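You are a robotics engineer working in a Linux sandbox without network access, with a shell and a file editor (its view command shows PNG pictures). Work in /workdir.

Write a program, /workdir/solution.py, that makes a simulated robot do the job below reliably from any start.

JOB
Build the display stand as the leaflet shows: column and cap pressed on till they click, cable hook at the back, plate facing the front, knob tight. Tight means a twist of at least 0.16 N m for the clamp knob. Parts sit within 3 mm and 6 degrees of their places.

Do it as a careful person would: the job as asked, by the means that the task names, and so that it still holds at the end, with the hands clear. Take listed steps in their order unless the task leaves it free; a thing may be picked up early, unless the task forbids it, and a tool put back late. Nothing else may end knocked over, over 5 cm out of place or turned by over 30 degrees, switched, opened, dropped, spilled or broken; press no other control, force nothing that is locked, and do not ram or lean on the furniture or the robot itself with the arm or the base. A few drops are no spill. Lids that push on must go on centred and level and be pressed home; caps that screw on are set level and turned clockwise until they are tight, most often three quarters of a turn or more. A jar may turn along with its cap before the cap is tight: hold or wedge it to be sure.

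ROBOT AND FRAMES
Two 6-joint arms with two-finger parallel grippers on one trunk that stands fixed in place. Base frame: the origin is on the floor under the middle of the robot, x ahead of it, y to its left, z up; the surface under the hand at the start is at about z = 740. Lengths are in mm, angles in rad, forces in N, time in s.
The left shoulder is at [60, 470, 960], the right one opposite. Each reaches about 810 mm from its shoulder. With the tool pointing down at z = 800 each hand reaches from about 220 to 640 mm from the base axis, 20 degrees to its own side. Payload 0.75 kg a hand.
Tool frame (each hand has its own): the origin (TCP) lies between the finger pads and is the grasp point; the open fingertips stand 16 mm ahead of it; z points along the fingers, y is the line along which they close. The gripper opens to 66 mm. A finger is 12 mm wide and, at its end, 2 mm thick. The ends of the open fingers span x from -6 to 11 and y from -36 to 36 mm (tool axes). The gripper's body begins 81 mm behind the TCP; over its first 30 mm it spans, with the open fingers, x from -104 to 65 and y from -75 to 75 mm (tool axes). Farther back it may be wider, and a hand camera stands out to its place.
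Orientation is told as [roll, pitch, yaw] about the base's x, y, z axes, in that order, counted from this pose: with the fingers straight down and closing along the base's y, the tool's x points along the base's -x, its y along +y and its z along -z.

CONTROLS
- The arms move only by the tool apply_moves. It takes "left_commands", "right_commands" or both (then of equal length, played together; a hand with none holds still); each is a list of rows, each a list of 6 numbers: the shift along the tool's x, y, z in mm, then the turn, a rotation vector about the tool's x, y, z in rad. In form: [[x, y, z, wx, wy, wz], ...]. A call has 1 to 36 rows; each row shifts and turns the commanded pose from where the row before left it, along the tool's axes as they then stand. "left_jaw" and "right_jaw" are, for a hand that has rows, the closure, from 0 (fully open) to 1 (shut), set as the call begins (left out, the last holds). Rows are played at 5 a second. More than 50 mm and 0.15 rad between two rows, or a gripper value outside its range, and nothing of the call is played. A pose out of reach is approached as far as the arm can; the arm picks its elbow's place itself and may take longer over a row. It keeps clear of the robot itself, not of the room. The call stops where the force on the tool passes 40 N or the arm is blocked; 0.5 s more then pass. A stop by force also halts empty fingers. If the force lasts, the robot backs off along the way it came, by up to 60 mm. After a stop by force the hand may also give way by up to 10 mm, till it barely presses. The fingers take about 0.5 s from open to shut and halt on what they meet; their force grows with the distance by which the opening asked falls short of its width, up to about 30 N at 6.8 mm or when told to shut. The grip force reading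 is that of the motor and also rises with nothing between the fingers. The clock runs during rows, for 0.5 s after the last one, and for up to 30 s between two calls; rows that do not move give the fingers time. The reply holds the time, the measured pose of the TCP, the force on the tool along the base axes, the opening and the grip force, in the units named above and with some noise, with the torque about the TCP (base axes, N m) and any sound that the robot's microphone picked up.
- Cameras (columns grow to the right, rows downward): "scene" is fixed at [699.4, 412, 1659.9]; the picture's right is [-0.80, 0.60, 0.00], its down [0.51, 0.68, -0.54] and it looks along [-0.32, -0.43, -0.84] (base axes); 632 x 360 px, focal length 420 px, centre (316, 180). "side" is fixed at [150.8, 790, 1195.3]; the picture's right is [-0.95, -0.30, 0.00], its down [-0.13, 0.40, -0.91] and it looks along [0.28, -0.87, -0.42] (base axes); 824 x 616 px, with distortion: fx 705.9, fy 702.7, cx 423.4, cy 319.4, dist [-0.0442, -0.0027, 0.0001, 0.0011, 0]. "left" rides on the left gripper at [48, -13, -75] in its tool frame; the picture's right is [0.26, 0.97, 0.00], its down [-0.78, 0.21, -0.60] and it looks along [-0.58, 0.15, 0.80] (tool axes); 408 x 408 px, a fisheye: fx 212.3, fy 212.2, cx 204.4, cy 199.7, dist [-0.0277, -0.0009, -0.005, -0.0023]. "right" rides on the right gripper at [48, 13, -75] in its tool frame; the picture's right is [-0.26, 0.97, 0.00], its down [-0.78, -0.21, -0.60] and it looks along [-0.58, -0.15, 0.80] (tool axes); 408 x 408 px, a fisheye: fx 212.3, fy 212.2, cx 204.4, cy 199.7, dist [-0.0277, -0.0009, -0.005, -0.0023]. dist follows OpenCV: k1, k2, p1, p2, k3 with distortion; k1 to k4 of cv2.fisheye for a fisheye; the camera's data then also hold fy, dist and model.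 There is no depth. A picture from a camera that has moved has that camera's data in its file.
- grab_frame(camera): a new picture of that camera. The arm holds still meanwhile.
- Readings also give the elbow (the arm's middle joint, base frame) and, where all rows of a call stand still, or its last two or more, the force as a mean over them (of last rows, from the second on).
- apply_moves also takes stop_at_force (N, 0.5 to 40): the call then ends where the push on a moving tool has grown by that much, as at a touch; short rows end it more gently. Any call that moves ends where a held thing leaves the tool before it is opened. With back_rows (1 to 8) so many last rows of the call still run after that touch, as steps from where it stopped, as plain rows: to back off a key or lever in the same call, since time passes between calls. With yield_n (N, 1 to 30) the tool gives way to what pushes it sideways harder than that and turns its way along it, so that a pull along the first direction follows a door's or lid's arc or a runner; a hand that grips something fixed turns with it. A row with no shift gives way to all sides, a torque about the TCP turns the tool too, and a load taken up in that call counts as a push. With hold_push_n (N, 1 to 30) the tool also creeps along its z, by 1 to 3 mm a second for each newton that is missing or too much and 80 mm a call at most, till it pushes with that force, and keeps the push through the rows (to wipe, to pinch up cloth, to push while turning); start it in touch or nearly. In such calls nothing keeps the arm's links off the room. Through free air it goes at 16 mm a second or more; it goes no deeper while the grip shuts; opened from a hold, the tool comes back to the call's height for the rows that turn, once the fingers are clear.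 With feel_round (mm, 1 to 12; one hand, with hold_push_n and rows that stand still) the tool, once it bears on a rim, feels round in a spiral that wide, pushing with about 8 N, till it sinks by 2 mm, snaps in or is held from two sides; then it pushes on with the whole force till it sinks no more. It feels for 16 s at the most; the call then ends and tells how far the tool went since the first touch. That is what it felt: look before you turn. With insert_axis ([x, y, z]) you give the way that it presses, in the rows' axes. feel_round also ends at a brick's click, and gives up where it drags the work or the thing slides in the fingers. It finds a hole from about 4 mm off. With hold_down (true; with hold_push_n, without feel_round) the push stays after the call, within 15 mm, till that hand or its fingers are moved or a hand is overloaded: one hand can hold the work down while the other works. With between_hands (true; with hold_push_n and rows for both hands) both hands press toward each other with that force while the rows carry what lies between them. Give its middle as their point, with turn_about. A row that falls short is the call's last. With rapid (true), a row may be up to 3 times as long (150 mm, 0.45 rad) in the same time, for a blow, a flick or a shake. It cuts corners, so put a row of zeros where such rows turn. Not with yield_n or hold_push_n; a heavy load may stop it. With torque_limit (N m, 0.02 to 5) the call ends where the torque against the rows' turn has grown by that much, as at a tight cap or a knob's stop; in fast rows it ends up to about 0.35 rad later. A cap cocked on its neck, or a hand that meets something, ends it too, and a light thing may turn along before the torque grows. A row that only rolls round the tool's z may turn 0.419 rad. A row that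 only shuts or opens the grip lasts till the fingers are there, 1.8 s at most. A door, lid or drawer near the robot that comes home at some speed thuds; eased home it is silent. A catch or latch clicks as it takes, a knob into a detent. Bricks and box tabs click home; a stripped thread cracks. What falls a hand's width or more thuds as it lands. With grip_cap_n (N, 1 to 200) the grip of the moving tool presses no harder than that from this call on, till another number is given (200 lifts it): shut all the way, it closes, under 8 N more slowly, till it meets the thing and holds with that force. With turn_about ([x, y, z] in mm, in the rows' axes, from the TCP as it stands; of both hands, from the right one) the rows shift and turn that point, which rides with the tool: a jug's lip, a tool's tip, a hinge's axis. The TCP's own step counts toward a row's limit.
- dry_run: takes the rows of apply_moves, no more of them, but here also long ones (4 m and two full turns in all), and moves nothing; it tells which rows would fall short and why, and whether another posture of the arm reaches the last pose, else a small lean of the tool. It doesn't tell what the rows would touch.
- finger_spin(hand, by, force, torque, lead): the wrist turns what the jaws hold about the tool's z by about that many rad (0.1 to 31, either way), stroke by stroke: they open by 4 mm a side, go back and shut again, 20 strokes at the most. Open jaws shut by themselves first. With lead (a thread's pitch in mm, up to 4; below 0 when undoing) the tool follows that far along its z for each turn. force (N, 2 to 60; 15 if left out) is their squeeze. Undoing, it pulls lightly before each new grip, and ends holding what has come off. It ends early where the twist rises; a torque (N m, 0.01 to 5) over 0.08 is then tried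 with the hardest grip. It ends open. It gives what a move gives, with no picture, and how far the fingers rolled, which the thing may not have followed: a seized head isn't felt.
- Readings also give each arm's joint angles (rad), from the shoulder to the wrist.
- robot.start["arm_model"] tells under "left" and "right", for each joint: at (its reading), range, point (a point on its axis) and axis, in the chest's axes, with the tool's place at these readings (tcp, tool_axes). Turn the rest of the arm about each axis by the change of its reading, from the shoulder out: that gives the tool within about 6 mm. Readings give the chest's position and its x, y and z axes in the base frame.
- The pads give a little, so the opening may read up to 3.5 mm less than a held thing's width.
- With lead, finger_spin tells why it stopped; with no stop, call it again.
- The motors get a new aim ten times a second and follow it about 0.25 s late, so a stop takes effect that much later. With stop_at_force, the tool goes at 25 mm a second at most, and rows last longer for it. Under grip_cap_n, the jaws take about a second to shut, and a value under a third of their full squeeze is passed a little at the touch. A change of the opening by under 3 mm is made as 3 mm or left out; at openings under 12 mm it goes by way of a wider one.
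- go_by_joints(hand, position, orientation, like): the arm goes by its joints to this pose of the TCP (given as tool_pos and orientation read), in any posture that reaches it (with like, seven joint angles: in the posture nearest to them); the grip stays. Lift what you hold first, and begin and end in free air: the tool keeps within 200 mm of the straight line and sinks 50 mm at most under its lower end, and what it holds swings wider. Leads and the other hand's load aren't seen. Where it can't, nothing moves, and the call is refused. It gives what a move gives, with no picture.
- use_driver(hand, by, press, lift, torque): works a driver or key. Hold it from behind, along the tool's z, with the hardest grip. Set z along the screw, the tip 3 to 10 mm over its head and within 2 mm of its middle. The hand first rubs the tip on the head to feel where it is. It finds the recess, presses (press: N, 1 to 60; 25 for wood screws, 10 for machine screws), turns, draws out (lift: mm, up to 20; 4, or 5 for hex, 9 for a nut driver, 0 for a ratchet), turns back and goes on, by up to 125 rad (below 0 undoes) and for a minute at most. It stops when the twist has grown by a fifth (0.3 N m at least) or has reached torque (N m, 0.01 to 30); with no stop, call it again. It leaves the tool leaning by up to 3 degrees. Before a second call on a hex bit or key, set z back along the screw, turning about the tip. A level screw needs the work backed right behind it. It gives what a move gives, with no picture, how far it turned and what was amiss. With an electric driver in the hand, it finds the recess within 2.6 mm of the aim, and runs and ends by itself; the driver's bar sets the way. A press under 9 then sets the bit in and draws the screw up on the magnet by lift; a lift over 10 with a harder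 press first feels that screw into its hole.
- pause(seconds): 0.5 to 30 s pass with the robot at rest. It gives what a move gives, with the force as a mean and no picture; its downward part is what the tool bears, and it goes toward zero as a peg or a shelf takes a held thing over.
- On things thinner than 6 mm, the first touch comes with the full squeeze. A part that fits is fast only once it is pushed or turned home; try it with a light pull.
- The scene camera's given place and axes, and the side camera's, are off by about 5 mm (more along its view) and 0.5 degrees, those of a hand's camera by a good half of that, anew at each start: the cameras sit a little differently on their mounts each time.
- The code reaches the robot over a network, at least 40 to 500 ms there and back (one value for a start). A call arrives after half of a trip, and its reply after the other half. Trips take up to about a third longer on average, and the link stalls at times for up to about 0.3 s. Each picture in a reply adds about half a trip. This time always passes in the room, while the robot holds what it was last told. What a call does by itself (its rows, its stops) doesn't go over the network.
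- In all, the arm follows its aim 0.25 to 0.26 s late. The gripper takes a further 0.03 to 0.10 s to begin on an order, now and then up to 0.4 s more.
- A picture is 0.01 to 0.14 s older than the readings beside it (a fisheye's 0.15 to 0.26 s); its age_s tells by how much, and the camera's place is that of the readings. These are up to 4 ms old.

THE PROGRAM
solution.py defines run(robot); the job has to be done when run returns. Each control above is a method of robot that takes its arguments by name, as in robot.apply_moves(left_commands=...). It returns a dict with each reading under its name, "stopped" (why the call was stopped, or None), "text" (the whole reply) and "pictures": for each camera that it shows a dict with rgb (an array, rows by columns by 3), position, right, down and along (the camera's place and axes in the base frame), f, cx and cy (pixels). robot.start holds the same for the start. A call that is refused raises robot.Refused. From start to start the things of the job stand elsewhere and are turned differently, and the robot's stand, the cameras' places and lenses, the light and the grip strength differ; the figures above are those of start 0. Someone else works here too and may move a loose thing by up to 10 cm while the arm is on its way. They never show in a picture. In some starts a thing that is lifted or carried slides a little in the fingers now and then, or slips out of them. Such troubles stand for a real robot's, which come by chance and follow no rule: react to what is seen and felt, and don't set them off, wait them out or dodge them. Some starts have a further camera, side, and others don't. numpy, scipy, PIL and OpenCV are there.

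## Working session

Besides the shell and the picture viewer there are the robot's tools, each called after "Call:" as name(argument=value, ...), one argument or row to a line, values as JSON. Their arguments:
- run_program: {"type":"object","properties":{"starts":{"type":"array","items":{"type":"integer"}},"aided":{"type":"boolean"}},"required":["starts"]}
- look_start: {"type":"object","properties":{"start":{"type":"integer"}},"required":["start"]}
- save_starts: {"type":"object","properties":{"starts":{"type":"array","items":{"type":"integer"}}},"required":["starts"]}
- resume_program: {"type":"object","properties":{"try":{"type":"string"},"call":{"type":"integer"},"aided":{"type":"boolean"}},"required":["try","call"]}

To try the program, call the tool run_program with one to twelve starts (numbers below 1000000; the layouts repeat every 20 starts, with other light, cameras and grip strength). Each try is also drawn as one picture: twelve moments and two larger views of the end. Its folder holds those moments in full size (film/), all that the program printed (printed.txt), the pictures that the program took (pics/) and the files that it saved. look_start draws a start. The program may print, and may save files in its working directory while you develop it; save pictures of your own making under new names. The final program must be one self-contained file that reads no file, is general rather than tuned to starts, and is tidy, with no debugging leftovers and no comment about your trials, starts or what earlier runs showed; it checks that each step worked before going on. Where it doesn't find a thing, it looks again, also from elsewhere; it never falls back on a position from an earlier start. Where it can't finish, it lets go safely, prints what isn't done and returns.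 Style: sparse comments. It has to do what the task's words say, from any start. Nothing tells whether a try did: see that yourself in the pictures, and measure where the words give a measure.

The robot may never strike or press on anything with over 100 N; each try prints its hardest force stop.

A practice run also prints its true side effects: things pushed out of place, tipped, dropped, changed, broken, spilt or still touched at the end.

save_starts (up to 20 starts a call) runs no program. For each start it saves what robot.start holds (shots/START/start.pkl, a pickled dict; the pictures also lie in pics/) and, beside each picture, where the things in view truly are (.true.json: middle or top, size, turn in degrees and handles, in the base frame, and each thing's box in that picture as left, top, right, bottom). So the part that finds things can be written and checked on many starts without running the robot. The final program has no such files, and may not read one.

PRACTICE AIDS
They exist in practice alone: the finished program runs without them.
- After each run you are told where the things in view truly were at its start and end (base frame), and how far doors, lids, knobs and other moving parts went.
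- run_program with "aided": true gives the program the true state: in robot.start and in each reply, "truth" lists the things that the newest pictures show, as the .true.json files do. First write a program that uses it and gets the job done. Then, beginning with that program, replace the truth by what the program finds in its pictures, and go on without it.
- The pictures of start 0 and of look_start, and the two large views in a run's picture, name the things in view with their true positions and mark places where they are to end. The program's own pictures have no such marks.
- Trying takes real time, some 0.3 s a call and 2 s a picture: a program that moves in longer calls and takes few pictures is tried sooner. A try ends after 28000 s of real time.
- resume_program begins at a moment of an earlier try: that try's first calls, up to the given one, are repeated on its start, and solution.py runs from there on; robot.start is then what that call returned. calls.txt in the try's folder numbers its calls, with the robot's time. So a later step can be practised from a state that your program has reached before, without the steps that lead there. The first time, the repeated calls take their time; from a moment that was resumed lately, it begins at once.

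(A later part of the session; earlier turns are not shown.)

```bash
cd /workdir && cat src/shape.py src/parts.py src/view.py
```

```text
# Shapes

def rect(x0, x1, y0, y1, r=0.0):
    e = 1e-3
    return np.array([[x1 - r + e, y0 + r], [x1 - r + e, y1 - r + e], [x0 + r, y1 - r + e], [x0 + r, y0 + r]])


def square(size, r=0.0):
    return rect(-size / 2, size / 2, -size / 2, size / 2, r)


def planes_of(points):
    return np.unique(ConvexHull(points).equations.round(4), axis=0)


def lift(xy, z):
    xy = np.asarray(xy, float)
    return np.concatenate([xy, np.full(xy.shape[:-1] + (1,), float(z))], -1)


def side_normals(core):
    d = unit(np.roll(core, -1, 0) - core)
    return np.c_[d[:, 1], -d[:, 0]]


def corner_arcs(core, count):
    """For each corner of a polygon, outward directions that sweep round it."""
    n = side_normals(core)
    a1 = np.arctan2(n[:, 1], n[:, 0])
    a0 = np.roll(a1, 1)
    a = a0[:, None] + ((a1 - a0) % (2 * np.pi))[:, None] * np.asarray(count)
    return np.stack([np.cos(a), np.sin(a)], -1)


class Shape:
    """Convex pieces (some with a bore) and points along their rounded edges."""

    def __init__(self, step=1.5):
        self.step = step
        self.pieces, self.corners, self.rows = [], [], []

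    def solid(self, points, bore=None):
        self.pieces.append((planes_of(points), bore))
        self.corners.append(np.asarray(points, float))

    def edge(self, a, b, n1, n2, radius=0.0, weight=1.0):
        a, b = np.asarray(a, float), np.asarray(b, float)
        length = np.linalg.norm(b - a)
        count = int(round(length / self.step))
        for f in (np.arange(count) + 0.5) / max(count, 1):
            self.rows.append(np.r_[a + f * (b - a), (b - a) / length, unit(n1), unit(n2), radius, weight])

    def rim(self, core, r, z, up, slope, fillet, weight, inward=False, frame=np.eye(4), painted=False):
        normals = side_normals(core)
        spots = []
        for a, b, n in zip(core, np.roll(core, -1, 0), normals):
            count = int(round(np.linalg.norm(b - a) / self.step))
            spots += [(a + (b - a) * (i + 0.5) / count + r * n, n) for i in range(count)]
        count = int(round(r * np.pi / 2 / self.step))
        if count:
            for c, arc in zip(core, corner_arcs(core, (np.arange(count) + 0.5) / count)):
                spots += [(c + r * n, n) for n in arc]
        for p, n in spots:
            side = unit(lift(-n if inward else n, slope))
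            top = unit(side + 0.05 * UP) if painted else up * UP
            a = lift(p, z) - fillet * (side + top) / (1 + side @ top)
            R = frame[:3, :3]
            self.rows.append(np.r_[apply(frame, a), R @ [-n[1], n[0], 0], R @ side, R @ top, fillet, weight])

    def prism(self, core, r, z0, z1, taper=0.0, fillet=0.7, bore=None, rims=(1.0, 1.0), sides=1.0, frame=np.eye(4)):
        """A polygon grown by r, between two heights; its top is narrower by taper on each side."""
        normals = side_normals(core)
        before = np.roll(normals, 1, 0)
        round_one = np.ptp(core, axis=0).max() < 0.1
        top = core if round_one else core - taper * (normals + before) / (1 + dot(normals, before))[:, None]
        r_top = r - taper if round_one else r
        slope = taper / (z1 - z0)
        arcs = corner_arcs(core, np.linspace(0, 1, 5 if r > 5 else 3))
        points = np.concatenate([lift(core[:, None] + r * arcs, z0), lift(top[:, None] + r_top * arcs, z1)])
        hole = None
        if bore is not None:
            around = (bore[0][:, None] + bore[1] * corner_arcs(bore[0], np.linspace(0, 1, 4))).reshape(-1, 2)
            hole = planes_of(apply(frame, np.r_[lift(around, z0 - 50), lift(around, z1 + 50)]))
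        self.solid(apply(frame, points.reshape(-1, 3)), hole)
        for ring, radius, z, up, weight in ((core, r, z0, -1, rims[0]), (top, r_top, z1, 1, rims[1])):
            if weight:
                self.rim(ring, radius, z, up, slope, fillet, weight, frame=frame)
                if bore is not None:
                    self.rim(bore[0], bore[1], z, up, 0.0, min(fillet, 0.5), weight, True, frame)
        if sides:
            R = frame[:3, :3]
            for a, b, n1, n2 in zip(core, top, before, normals):
                self.edge(apply(frame, lift(a, z0 + fillet)), apply(frame, lift(b, z1 - fillet)),
                          R @ lift(n1, slope), R @ lift(n2, slope), (r + r_top) / 2, sides)

    def wire(self, path, radius):
        path = np.asarray(path, float)
        for a, b in zip(path, path[1:]):
            out, up = unit(np.cross(b - a, [0, 0, 1])), np.array([0, 0, 1.0])
            for n1, n2 in ((out, up), (up, -out), (-out, -up), (-up, out)):
                self.edge(a, b, n1, n2, radius)
            self.solid([end + 0.9 * radius * n for end in (a, b) for n in (out, up, -out, -up)])

    def box(self, x0, x1, y0, y1, z0, z1):
        self.solid(list(itertools.product((x0, x1), (y0, y1), (z0, z1))))

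    def done(self):
        E = np.array(self.rows).reshape(-1, 14)
        n1, n2, r = E[:, 6:9], E[:, 9:12], E[:, 12:13]
        buried = [self.distance(E[:, :3] + a * (r + 0.4) - 0.3 * b) < 0 for a, b in ((n1, n2), (n2, n1))]
        E = E[~buried[0] & ~buried[1]]
        self.axis, self.along, self.n1, self.n2 = E[:, 0:3], E[:, 3:6], E[:, 6:9], E[:, 9:12]
        self.radius, self.weight = E[:, 12], E[:, 13]
        self.points = np.concatenate(self.corners)
        self.centre, self.half = (self.points.min(0) + self.points.max(0)) / 2, np.ptp(self.points, axis=0) / 2
        self.reach = np.linalg.norm(self.points - self.centre, axis=1).max()
        return self

    def blocked(self, P, eye, margin=0.0):
        """Which of the straight lines from the points P to the eye pass through this shape."""
        hit = np.zeros(len(P), bool)
        margin = np.reshape(margin, (-1, 1))
        for planes, bore in self.pieces:
            t0, t1 = span(planes, P, eye, margin)
            inside = t0 < t1
            if bore is not None and inside.any():
                s0, s1 = span(bore, P, eye, -margin)
                inside &= (t0 < s0) | (t1 > s1)
            hit |= inside
        return hit

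    def distance(self, P):
        """Roughly how far the points lie outside the shape."""
        best = np.full(P.shape[:-1], np.inf)
        for planes, bore in self.pieces:
            d = (P @ planes[:, :3].T + planes[:, 3]).max(-1)
            if bore is not None:
                d = np.maximum(d, -(P @ bore[:, :3].T + bore[:, 3]).max(-1))
            best = np.minimum(best, d)
        return best

    def skin(self, spacing):
        """Points spread over the surface."""
        spots = []
        for corners in self.corners:
            for a, b, c in corners[ConvexHull(corners).simplices]:
                n = int(max(norm(a - b), norm(b - c), norm(c - a)) / (0.6 * spacing)) + 1
                i, j = np.triu_indices(n + 1)
                spots.append(a + np.outer(i, b - a) / n + np.outer(j - i, c - a) / n)
        spots = np.concatenate([self.points] + spots)
        return spots[np.unique(np.floor(spots / spacing), axis=0, return_index=True)[1]]

    def outline(self, eye, stride=1):
        """The edge points seen from the eye: place, direction, outward side, weight, whether a contour."""
        k = slice(stride // 2, None, stride)
        a, t, n1, n2, r, w = self.axis[k], self.along[k], self.n1[k], self.n2[k], self.radius[k], self.weight[k]
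        v = eye - a
        front1, front2 = dot(n1, v) > r, dot(n2, v) > r
        contour = front1 != front2
        keep = contour | (front1 & front2 & (r < 1.6))
        a, t, n1, n2, r, w, v, contour = (x[keep] for x in (a, t, n1, n2, r, w, v, contour))
        v = v - dot(v, t)[:, None] * t
        sine = np.clip(r / (np.linalg.norm(v, axis=1) + 1e-9), 0, 1)[:, None]
        m = unit(np.cross(t, v))
        m *= np.sign(dot(m, n1 + n2))[:, None]
        m = np.where(contour[:, None], m * np.sqrt(1 - sine ** 2) + unit(v) * sine, unit(n1 + n2))
        p = a + r[:, None] * m
        keep = ~self.blocked(p + m * (0.25 + 0.45 * np.minimum(r, 1.6))[:, None], eye)
        return p[keep], t[keep], m[keep], w[keep], contour[keep]


def span(planes, P, eye, margin):
    start = P @ planes[:, :3].T + planes[:, 3] - margin
    rate = (eye - P) @ planes[:, :3].T
    rate = np.where(np.abs(rate) < 1e-9, 1e-9, rate)
    t = -start / rate
    return np.where(rate < 0, t, 0).max(1).clip(0, None), np.where(rate > 0, t, 1).min(1).clip(None, 1)


# The parts, in mm: each has its origin at the bottom of its bore or stub, and x toward the stand's front

FOOT_TOP, STUB_TOP, COLUMN_LENGTH, STUD_X, STUD_TOP = 14.0, 56.0, 200.0, 70.0, 79.0
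PLATE_PEG, WASHER_PEG = np.array([-90.0, 190.0]), np.array([-90.0, 285.0])
# In how many turns about its upright axis a part looks the same
TURNS = {"foot": 1, "column": 4, "boot": 4, "clip": 1, "spacer": 4, "arm": 1, "washer": 24, "plate": 1, "cap": 4,
         "knob": 24}
REVERSIBLE = ("clip", "spacer", "washer")


def disc(r):
    return square(2 * r, r), r


def sleeve(width, height, r=4.5, taper=0.0):
    s = Shape()
    s.prism(square(width, r), r, 0, height, taper=taper, bore=(square(37.5, 0.5), 0.5))
    return s


def make_shapes():
    s = {name: Shape() for name in ("column", "washer", "plate", "cap", "knob")}
    s["board"] = Shape(3.0)
    s["board"].prism(rect(-150.2, 150.2, -320.4, 320.4, 13), 13, -8, 0, fillet=1.0, rims=(0.3, 1), sides=0)
    s["foot"] = Shape(2.0)
    s["foot"].prism(np.array([[119.5, -78.3], [119.5, 78.3], [-9.4, 49.4], [-9.4, -49.4]]), 25.5, 0, FOOT_TOP,
                    fillet=3.0, rims=(0.4, 1))
    s["foot"].prism(square(28.7, 0.3), 0.3, FOOT_TOP, 48.2, fillet=0.1, rims=(0.5, 0))
    s["foot"].prism(square(28.7, 0.3), 0.3, 48.2, STUB_TOP, taper=1.75, fillet=0.1, rims=(0, 1))
    bore = square(29.3, 0.5), 0.5
    s["column"].prism(square(36, 4), 4, 0, COLUMN_LENGTH, fillet=0.3, bore=bore)
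    s["column"].rim(square(36, 4), 4, 12, 1, 0, 0, 1, painted=True)
    s["boot"] = sleeve(56.4, 19.8, taper=5.0)
    s["clip"] = sleeve(47, 14)
    s["clip"].wire(lift([[-23.5, -12], [-42, -12], [-47.4, -6.4], [-47.4, 6.4], [-42, 12], [-32, 12]], 7), 2.8)
    s["spacer"] = sleeve(45, 35, 4.2)
    s["arm"] = sleeve(49, 34.2)
    s["arm"].prism(rect(22, STUD_X, -13, 13, 0.1), 0.1, 0, 34.2, sides=0)
    s["arm"].prism(square(26, 13) + [STUD_X, 0], 13, 0, 34.2)
    s["arm"].prism(square(7.2, 3.6) + [STUD_X, 0], 3.6, 34.2, STUD_TOP, rims=(0, 1))
    s["washer"].prism(*disc(12.9), 0, 5, bore=disc(4.3))
    s["plate"].prism(*disc(12.9), 0, 26.2, bore=disc(4.1))
    s["plate"].prism(rect(7, 46, -7, 7, 0.5), 0.5, 0, 26.2, sides=0)
    s["plate"].prism(square(92, 9), 9, 45, 48.2, frame=pose([0, 0, 13.2], ry(np.pi / 2)), fillet=0.5)
    s["cap"].prism(square(27, 1), 1, 0, 6, rims=(0.5, 0))
    s["cap"].prism(square(37, 3.7), 3.7, 6, 18, fillet=2.0)
    s["knob"].prism(*disc(15.7), 5, 17, bore=disc(3.9))
    s["knob"].prism(*disc(9), 0, 5, bore=disc(3.9), rims=(0.3, 0), sides=0)
    return {name: shape.done() for name, shape in s.items()}


def make_finger():
    """One finger, with y counted from its gripping face."""
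    s = Shape()
    s.solid([[7.6, 0, 16], [-1.1, 0, 15.4], [7.6, 1.5, 16], [-1.1, 1.5, 15.4], [10.1, 3.95, 12], [-25.1, 6.9, -52],
             [19.5, 6, -40], [19.5, 26, -40], [-22, 7.5, -60], [-22, 26, -60], [20, 8, -60], [20, 26, -60]])
    s.solid([[x, y, z] for y in (7.5, 26.5) for x, z in ((19, -40), (26, -46), (29.5, -52), (28, -58), (19, -62))])
    s.box(-18, 21, 8, 26.5, -81, -60)
    return s.done()


def make_hand(side):
    s = Shape()
    for box in ((-22, 24, -75, 75, -100, -78), (36, 66, 13 * side - 15, 13 * side + 15, -98, -70),
                (-104, -58, -22, 22, -135, -92), (-60, -20, -15, 15, -135, -105),
                (-25, 30, -30, 30, -160, -100), (-25, 25, -25, 25, -220, -160)):
        s.box(*box)
    return s.done()


def finger_edges(width):
    s = Shape(1.0)
    s.corners = [FINGER.points]
    for side in (1, -1):
        for a, b, n1, n2, weight in (([7.6, 0.05, 16], [-1.1, 0, 15.4], [0, -1, 0], [0, 0, 1], 2),
                                     ([-1.75, 0.37, 12], [-25.1, 6.9, -52], [0, -1, 0.1], [-1, 0, 0.3], 1),
                                     ([10.1, 3.95, 12], [17.5, 20.1, -25], [1, 0, 0.2], [0, 1, 0.3], 1)):
            flip, shift = np.array([1, side, 1]), np.array([0, width / 2, 0])
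            s.edge((a + shift) * flip, (b + shift) * flip, n1 * flip, n2 * flip, weight=weight)
    return s.done()


def block(*box):
    s = Shape()
    s.box(*box)
    return s.done()


def inner_middle(shape):
    points = shape.centre + shape.half * np.random.default_rng(0).uniform(-1, 1, (20000, 3))
    return points[shape.distance(points) < 0].mean(0)


def ways_to_lie(kind):
    """The poses in which a part can lie on level ground, with its middle over the origin; the upright one first."""
    planes, middle = planes_of(SHAPES[kind].points), MIDDLES[kind]
    found = {}
    for plane in planes[np.argsort(planes[:, 2])]:
        down, height = plane[:3], -plane @ np.r_[middle, 1]
        R = Rotation.align_vectors([-UP], [down])[0].as_matrix()
        around = middle + (rz(np.arange(8) * np.pi / 4) @ [2, 0, -height]) @ R
        if (around @ planes[:, :3].T + planes[:, 3]).max() < 0.02:
            key = tuple(down.round(1) + 0.0) if TURNS[kind] == 1 else round(down[2], 1)
            found.setdefault(key, pose(height * UP, R) @ pose(-middle))
    return [T for T in found.values() if T[2, 2] > -0.9 or kind not in REVERSIBLE]


SHAPES = make_shapes()
MIDDLES = {kind: inner_middle(shape) for kind, shape in SHAPES.items()}
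RESTS = {kind: ways_to_lie(kind) for kind in TURNS}
FINGER = make_finger()


# Pictures

LENS_CIRCLE = 1.055


class View:
    """One picture of a hand's fisheye camera; its node is the camera's pose in the room."""

    def __init__(self, picture, node, mount, width):
        self.rgb = np.ascontiguousarray(picture["rgb"])
        self.image = self.rgb.astype(np.float32)
        self.f = np.array([picture["f"], picture["fy"]])
        self.c = np.array([picture["cx"], picture["cy"]])
        self.dist = np.asarray(picture["dist"], float)
        self.node, self.mount, self.width = node, mount, width
        self.screens = []

    def project(self, P):
        k = self.dist
        r = np.hypot(P[..., 0], P[..., 1]) + 1e-9
        t = np.arctan2(r, P[..., 2])
        t2 = np.minimum(t, 1.3) ** 2
        scale = t * (1 + t2 * (k[0] + t2 * (k[1] + t2 * (k[2] + t2 * k[3])))) / r
        return P[..., :2] * scale[..., None] * self.f + self.c

    def rays(self, uv):
        xy = (np.asarray(uv, float) - self.c) / self.f
        t = rd = norm(xy) + 1e-9
        k = self.dist
        for _ in range(6):
            t2 = np.minimum(t, 1.3) ** 2
            t = rd / (1 + t2 * (k[0] + t2 * (k[1] + t2 * (k[2] + t2 * k[3]))))
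        return np.concatenate([xy * (np.sin(t) / rd)[..., None], np.cos(t)[..., None]], -1)

    def inside(self, uv, border=4):
        framed = ((uv > border) & (uv < np.array(self.rgb.shape[1::-1]) - 1 - border)).all(-1)
        return framed & (norm(uv - self.c) < LENS_CIRCLE * self.f[0] - border)

    def sample(self, uv, image):
        flat = uv.reshape(-1, 2).astype(np.float32)
        count = len(flat)
        flat = np.concatenate([flat, np.zeros((1024 - count % 1024, 2), np.float32)])
        out = cv2.remap(image, flat.reshape(-1, 1024, 2), None, cv2.INTER_LINEAR, borderMode=cv2.BORDER_REPLICATE)
        return out.reshape((len(flat),) + image.shape[2:])[:count].reshape(uv.shape[:-1] + image.shape[2:])

    def behind_hand(self, P, margin=1.2):
        """Which points, given in the camera's frame, the gripper hides."""
        Q, eye = apply(self.mount, P), self.mount[:3, 3]
        hidden = unit(Q - eye)[:, 2] < 0.07
        for s in (1, -1):
            flip, shift = np.array([1, s, 1]), np.array([0, self.width / 2, 0])
            hidden |= FINGER.blocked(Q * flip - shift, eye * flip - shift, margin)
        return hidden

    def hidden(self, P, others):
        """Which points, given in the camera's frame, are out of view."""
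        hidden = ~self.inside(self.project(P))
        hidden[~hidden] = self.behind_hand(P[~hidden])
        for shape, T in self.screens + list(others):
            X = inv(T) @ self.node.T
            Q, eye = apply(X, P), X[:3, 3]
            share = np.clip((Q - eye) @ (shape.centre - eye) / (dot(Q - eye, Q - eye) + 1e-9), 0, 1)
            near = ~hidden & (norm(eye + share[:, None] * (Q - eye) - shape.centre) < shape.reach)
            if near.any():
                hidden[near] = shape.blocked(Q[near], eye)
        return hidden

    def edges(self, shape, X, others=(), spacing=3.0):
        """The visible edge points of a shape whose pose in the camera's frame is X."""
        eye = inv(X)[:3, 3]
        near = max(norm(eye - shape.centre) - 0.5 * shape.reach, 60)
        found = shape.outline(eye, max(1, int(round(spacing * near / self.f[0] / shape.step))))
        P = apply(X, found[0] + 0.5 * found[2])
        keep = self.inside(self.project(P)) if others is None else ~self.hidden(P, others)
        return [column[keep] for column in found]

    def linearise(self, X, p, t, m):
        """Pixel places, outward pixel normals, and the pixels gained along these by small moves of the shape."""
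        pc = apply(X, p)
        uv = self.project(pc)
        J = np.stack([(self.project(pc + 0.01 * e) - uv) / 0.01 for e in X[:3, :3].T], -1)
        d = unit(np.einsum("nij,nj->ni", J, t))
        n = np.c_[d[:, 1], -d[:, 0]]
        n *= np.where(dot(n, np.einsum("nij,nj->ni", J, m)) < 0, -1, 1)[:, None]
        g = np.einsum("ni,nij->nj", n, J)
        return uv, n, np.c_[g, np.cross(p, g)]

    def search(self, uv, n, spread):
        """The offset of the likeliest picture edge near each point, and its strength from 0 to 1."""
        reach = np.ceil(2.2 * spread + 0.5) + 1
        s = np.arange(-reach, reach + 0.01, 0.5)
        sideways = np.array([-1.5, -0.5, 0.5, 1.5])[:, None] * np.c_[-n[:, 1], n[:, 0]][:, None, None]
        colour = self.sample(uv[:, None, None] + s[:, None, None] * n[:, None, None] + sideways, self.image).mean(2)
        step = norm(colour[:, 3:] - colour[:, :-3]) / np.sqrt(3)
        level = (colour[:, 3:] + colour[:, :-3]).mean(-1) / 2
        strength = (step ** 2 / (step ** 2 + (3.0 + 0.08 * level) ** 2))[:, 1:-1]
        s = ((s[3:] + s[:-3]) / 2)[1:-1]
        a, b, c = step[:, :-2], step[:, 1:-1], step[:, 2:]
        merit = np.where((b >= a) & (b > c), strength * b ** 0.3, 0) * np.exp(-0.5 * (s / (1.3 * spread)) ** 2)
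        k = np.arange(len(uv)), merit.argmax(1)
        offset = s[k[1]] + 0.25 * np.clip((a[k] - c[k]) / np.minimum(a[k] - 2 * b[k] + c[k], -1e-6), -1, 1)
        return offset, strength[k] * (merit[k] > 0)
```

```bash
cd /workdir && cat src/belief.py src/arm.py
```

```text
# Estimation: one Kalman filter over the arms' errors, the cameras and the things

STATES = 6 * 56
# How far from its expected place an edge is sought in each round of a fit, in pixels; at 0, hints are followed.
FINE, WIDE, HINTED = (2.5, 2, 1.5, 1.2, 1, 1), (6, 5, 4, 3, 2, 1.5, 1, 1), (0, 0, 3, 2.5, 2, 1.5, 1, 1)


def spread_of(shift, turn):
    return np.r_[np.broadcast_to(shift, 3), np.broadcast_to(turn, 3)]


class Guess:
    """A pose, and how it changes with the filter's state."""

    def __init__(self, T, J=np.zeros((6, STATES))):
        self.T, self.J = T, J

    def __matmul__(self, other):
        other = other if isinstance(other, Guess) else Guess(other)
        return Guess(self.T @ other.T, adjoint(inv(other.T)) @ self.J + other.J)

    def inverse(self):
        return Guess(inv(self.T), -adjoint(self.T) @ self.J)


class Node:
    """A pose that is known only roughly."""

    def __init__(self, belief, guess, sigma):
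        self.belief = belief
        self.index = min(set(range(STATES // 6)) - set(belief.nodes))
        self.slot = slice(6 * self.index, 6 * self.index + 6)
        belief.nodes[self.index] = self
        self.become(guess, sigma)

    def become(self, guess, sigma):
        guess = guess if isinstance(guess, Guess) else Guess(guess)
        P, k = self.belief.P, self.slot
        cross = guess.J @ P
        own = cross @ guess.J.T + np.diag(np.square(sigma))
        P[k], P[:, k] = cross, cross.T
        P[k, k] = own
        self.T = guess.T.copy()

    def loosen(self, sigma):
        self.become(self.guess(), sigma)

    def guess(self):
        J = np.zeros((6, STATES))
        J[:, self.slot] = np.eye(6)
        return Guess(self.T, J)

    def nudge(self, d):
        self.T = moved(self.T, d)

    def forget(self):
        self.become(self.T, np.zeros(6))
        del self.belief.nodes[self.index]


class Offsets(Node):
    """Six joint offsets, kept where other nodes keep their pose."""

    def nudge(self, d):
        self.T = self.T + d


class Thing(Node):
    """A part, with its pose counted from its parent: the room (None), a hand or another part."""

    def __init__(self, belief, kind, guess, sigma, parent=None):
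        super().__init__(belief, guess, sigma)
        self.kind, self.shape, self.parent = kind, SHAPES[kind], parent

    def place(self):
        return self.parent.place() @ self.guess() if self.parent else self.guess()

    def where(self):
        return self.parent.where() @ self.T if self.parent else self.T

    def root(self):
        return self.parent.root() if isinstance(self.parent, Thing) else self

    def hand_to(self, parent, sigma):
        place = self.place()
        self.become(parent.place().inverse() @ place if parent else place, sigma)
        self.parent = parent


class Sight:
    """The edges of a shape in one view."""

    def __init__(self, view, shape, place, others=None):
        self.view, self.shape, self.place, self.others = view, shape, place, others
        self.score = self.count = self.support = 0.0
        self.hint = None

    def guess(self):
        return self.view.node.guess().inverse() @ self.place()

    def floor(self, X):
        eye = inv(X)[:3, 3]
        N = np.diag([0.0] * 3 + [0.004 ** 2] * 3)
        N[:3, :3] = (0.1 + 0.0008 * norm(eye)) ** 2 * np.eye(3) + 0.003 ** 2 * np.outer(eye, eye)
        return N

    def search(self, uv, n, spread):
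        return self.view.search(uv, n, spread)

    def measure(self, X, spread, fresh):
        if not spread:
            H = np.diag(spread_of(1, 1e4)) * (self.hint is not None)
            return H, H @ difference(X, X if self.hint is None else self.hint)
        if fresh:
            others = self.others and [(thing.shape, thing.where()) for thing in self.others]
            self.found = self.view.edges(self.shape, X, others)
        p, t, m, w, contour = self.found
        uv, n, J = self.view.linearise(X, p, t, m)
        offset, strength = self.search(uv, n, spread)
        self.count = w.sum()
        self.support = np.sum(w * strength * np.exp(-0.5 * (offset / 0.8) ** 2))
        self.score = self.support / (self.count + 3)
        weight = w * strength ** 2 / (1 + (offset / (0.6 * spread)) ** 2) ** 2 / spread ** 2
        J = np.c_[J, contour]
        H, b = J.T @ (J * weight[:, None]), J.T @ (weight * offset)
        # The last column lets blur thicken or thin the whole outline a little.
        gain = H[:6, 6] / (H[6, 6] + 1 / 0.25 ** 2)
        return H[:6, :6] - np.outer(gain, H[6, :6]), b[:6] - gain * b[6]


class Tie:
    """The knowledge that a pose equals a given one, within sigma along each of its axes."""

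    def __init__(self, guess, T, sigma):
        self.guess, self.T, self.H = guess, T, np.diag(1 / np.square(sigma))

    def floor(self, X):
        return np.zeros((6, 6))

    def measure(self, X, spread, fresh):
        return self.H, self.H @ difference(X, self.T)


def diagonal(blocks):
    M = np.zeros((6 * len(blocks),) * 2)
    for i, B in enumerate(blocks):
        M[6 * i:6 * i + 6, 6 * i:6 * i + 6] = B
    return M


class Belief:
    def __init__(self):
        self.P = np.zeros((STATES, STATES))
        self.nodes = {}

    def save(self):
        return self.P.copy(), [(node, node.T) for node in self.nodes.values()]

    def restore(self, saved):
        self.P = saved[0].copy()
        for node, T in saved[1]:
            node.T = T

    def covariance(self, guess):
        return guess.J @ self.P @ guess.J.T

    def sigma(self, guess):
        return np.sqrt(np.diag(self.covariance(guess)))

    def update(self, clues, spreads=FINE):
        """Moves the estimates till they agree with the clues: sights and ties."""
        if not clues:
            return
        before = [(node, node.T) for node in self.nodes.values()]
        shift, slack = np.zeros(STATES), np.zeros(6 * len(clues))
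        for index, spread in enumerate(spreads):
            guesses = [clue.guess() for clue in clues]
            J = np.concatenate([g.J for g in guesses])
            N = diagonal([clue.floor(g.T) for clue, g in zip(clues, guesses)])
            found = [clue.measure(moved(g.T, own), spread, index % 2 == 0)
                     for clue, g, own in zip(clues, guesses, slack.reshape(-1, 6))]
            H, b = diagonal([f[0] for f in found]), np.concatenate([f[1] for f in found])
            gain = self.P @ J.T
            K = np.linalg.inv(np.eye(len(b)) + H @ (J @ gain + N))
            pull = K @ (H @ (J @ shift + slack) + b)
            shift, slack = gain @ pull, N @ pull
            for node, T in before:
                node.T = T
                node.nudge(shift[node.slot])
        P = self.P - gain @ K @ H @ gain.T
        self.P = (P + P.T) / 2

    def absorb(self, sights, spreads=FINE, least=0.33):
        """Updates by those sights that fit well, and returns them."""
        saved = self.save()
        while sights:
            self.update(sights, spreads)
            good = [s for s in sights if s.score >= least]
            if all(s in good or s.count < 8 for s in sights):
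                return good
            self.restore(saved)
            sights = good
        return []


# One arm: its calibration and its moves

DRIFT = spread_of(0.5, 0.003)
FRICTION_LAG = np.array([0.0045, 0.011, 0.006, 0.002, 0.002, 0.003])
STIFFNESS = np.array([70.0, 160.0, 200.0, 55.0, 75.0, 28.0])
OPEN = 66.0


def camera_pose(picture):
    axes = np.c_[picture["right"], picture["down"], picture["along"]]
    return pose(picture["position"], Rotation.from_matrix(axes).as_matrix())


class Arm:
    def __init__(self, robot, belief, name):
        self.robot, self.belief, self.name = robot, belief, name
        self.root = pose(shoulder(name) - 127 * UP)
        self.offsets = Offsets(belief, np.zeros(6), np.full(6, 0.027))
        self.base = Node(belief, self.root, spread_of(2.5, 0.006))
        self.flange = Node(belief, pose([-1, 0.3, 0]), spread_of(1.5, 0.008))
        self.drift = Node(belief, pose(), DRIFT)
        self.reading = None
        self.note(robot.start)
        self.command = self.reading
        self.given_mount = inv(self.reading) @ camera_pose(robot.start["pictures"][name])
        self.mount = Node(belief, self.given_mount, spread_of(2.5, 0.006))
        self.lag, self.bias = FRICTION_LAG.copy(), np.zeros(6)
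        self.body = make_hand(SIDE[name])
        self.skin = self.body.skin(12)
        self.partner = self.held = None

    def note(self, reply):
        value = {key[len(self.name) + 1:]: v for key, v in reply.items() if key.startswith(self.name + "_")}
        self.set_reading(pose(value["tool_pos"], Rotation.from_euler("xyz", value["orientation"]).as_matrix() @ DOWN))
        self.angles = np.delete(np.array(value["joint angles"], float), 2)
        self.width, self.squeeze = value["width"], value["grasp_force"]
        self.force = np.array(value.get("mean force", value["force"]), float)

    def set_reading(self, T):
        if self.reading is not None:
            d = difference(self.reading, T)
            keep = np.exp(-(norm(d[:3]) + 150 * norm(d[3:])) / 250)
            faded = Guess(moved(pose(), keep * difference(pose(), self.drift.T)), keep * self.drift.guess().J)
            self.drift.become(faded, DRIFT * np.sqrt(1 - keep ** 2))
        self.reading = T

    def call(self, control, **options):
        reply = getattr(self.robot, control)(**options)
        for arm in (self, self.partner):
            arm.note(reply)
        return reply

    # The true pose of the tool

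    def place(self):
        q = self.angles + self.offsets.T
        T = forward(self.name, q)
        J = np.zeros((6, STATES))
        J[:, self.offsets.slot] = difference(T, forward(self.name, q + 1e-5 * np.eye(6))).T / 1e-5
        rest = inv(self.root) @ self.reading @ inv(forward(self.name, self.angles))
        return self.base.guess() @ rest @ Guess(T, J) @ self.flange.guess() @ self.drift.guess()

    def where(self):
        return self.links(self.q)[1]

    @property
    def q(self):
        return inverse(self.name, self.reading, self.angles)

    def links(self, q):
        fore, tool = self.base.T @ inv(self.root) @ np.array(links(self.name, q + self.offsets.T))
        return fore, tool @ self.flange.T @ self.drift.T

    def solve(self, G, near=None):
        """The joint readings at which the tool is truly at the poses G."""
        T = self.root @ inv(self.base.T) @ G @ inv(self.flange.T @ self.drift.T)
        return inverse(self.name, T, near) - self.offsets.T

    def picture(self):
        picture = self.robot.grab_frame(camera=self.name)["pictures"][self.name]
        self.set_reading(camera_pose(picture) @ inv(self.given_mount))
        return self.view(picture)

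    def view(self, picture):
        node = Node(self.belief, self.place() @ self.mount.guess(), spread_of(0.05, 0.0004))
        return View(picture, node, self.mount.T, self.width)

    # Moves

    def play(self, poses, opening=None, **options):
        """Commands these poses, one a row. Returns why the robot stopped, or None."""
        poses = np.concatenate([line(a, b, 48, 0.145) for a, b in zip([self.command, *poses], poses)])
        if opening is not None:
            options[self.name + "_jaw"] = float(np.clip(1 - opening / OPEN, 0, 1))
        for part in np.array_split(poses, (len(poses) + 35) // 36):
            rows = difference(np.concatenate([[self.command], part[:-1]]), part)
            self.reply = self.call("apply_moves", **{self.name + "_commands": rows.tolist()}, **options)
            self.command = part[-1]
            if self.reply["stopped"]:
                self.command = self.reading
                return self.reply["stopped"]
        return None

    def follow(self, path, opening=None, learn=True, **options):
        """Runs through joint readings, leading each moving joint by its friction, then lets the joints rest."""
        side = np.clip(np.diff(np.vstack([self.q, path]), axis=0) / 0.0006, -1, 1)
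        lead = path + self.bias + side * self.lag
        stopped = self.play(forward(self.name, np.vstack([lead, lead[-1], path[-1] + self.bias])), opening, **options)
        if learn and not stopped:
            short = np.clip(path[-1] - self.q, -0.007, 0.007) * (np.abs(side[-1]) == 1) * [1, 1, 1, 0.3, 0.3, 0.3]
            self.bias = np.clip(self.bias + 0.4 * short, -0.015, 0.015)
            self.lag = np.clip(self.lag + 0.3 * short * side[-1], 0.5 * FRICTION_LAG, 2 * FRICTION_LAG)
        return stopped

    def straight(self, G, step=8.0, **options):
        return self.follow(self.chain(line(self.where(), G, step)), **options)

    def chain(self, poses, near=None):
        path = [self.q if near is None else near]
        for G in poses:
            path.append(self.solve(G, path[-1]))
        return np.array(path[1:])

    def settle(self, G, tolerance=0.5, point=np.zeros(3), tries=6):
        """Corrects the tool's pose till a point of it is within the tolerance; height counts for less."""
        for attempt in range(tries + 1):
            T = self.where()
            error = norm((apply(G, point) - apply(T, point)) * [1, 1, 0.5])
            turn = norm(difference(T, G)[3:])
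            if (error < tolerance and turn < 0.015) or attempt == tries:
                return error
            goal = pose(apply(G, point), T[:3, :3]) @ pose(-point) if turn < 0.01 else G
            self.follow(self.solve(goal, self.q)[None])

    def deflection(self, q, force, point=np.zeros(3)):
        """How far the soft joints must be commanded past q for a point of the tool to exert a force."""
        spots = apply(forward(self.name, q + 1e-5 * np.r_[np.zeros((1, 6)), np.eye(6)]), point)
        return (spots[1:] - spots[0]) @ force / 1e-5 / 1000 / STIFFNESS

    def exert(self, G, forces, point=np.zeros(3), **options):
        """Aims at the pose G while pushing with each of the forces in turn, one a row."""
        q = self.solve(G, self.q)
        return self.play(forward(self.name, np.array([q + self.bias + self.deflection(q, f, point) for f in forces])),
                         **options)

    def relax(self):
        self.play(line(self.command, forward(self.name, self.q + self.bias), 10))

    def grip(self, opening, **options):
        self.play([self.command] * 3, opening, **options)
```

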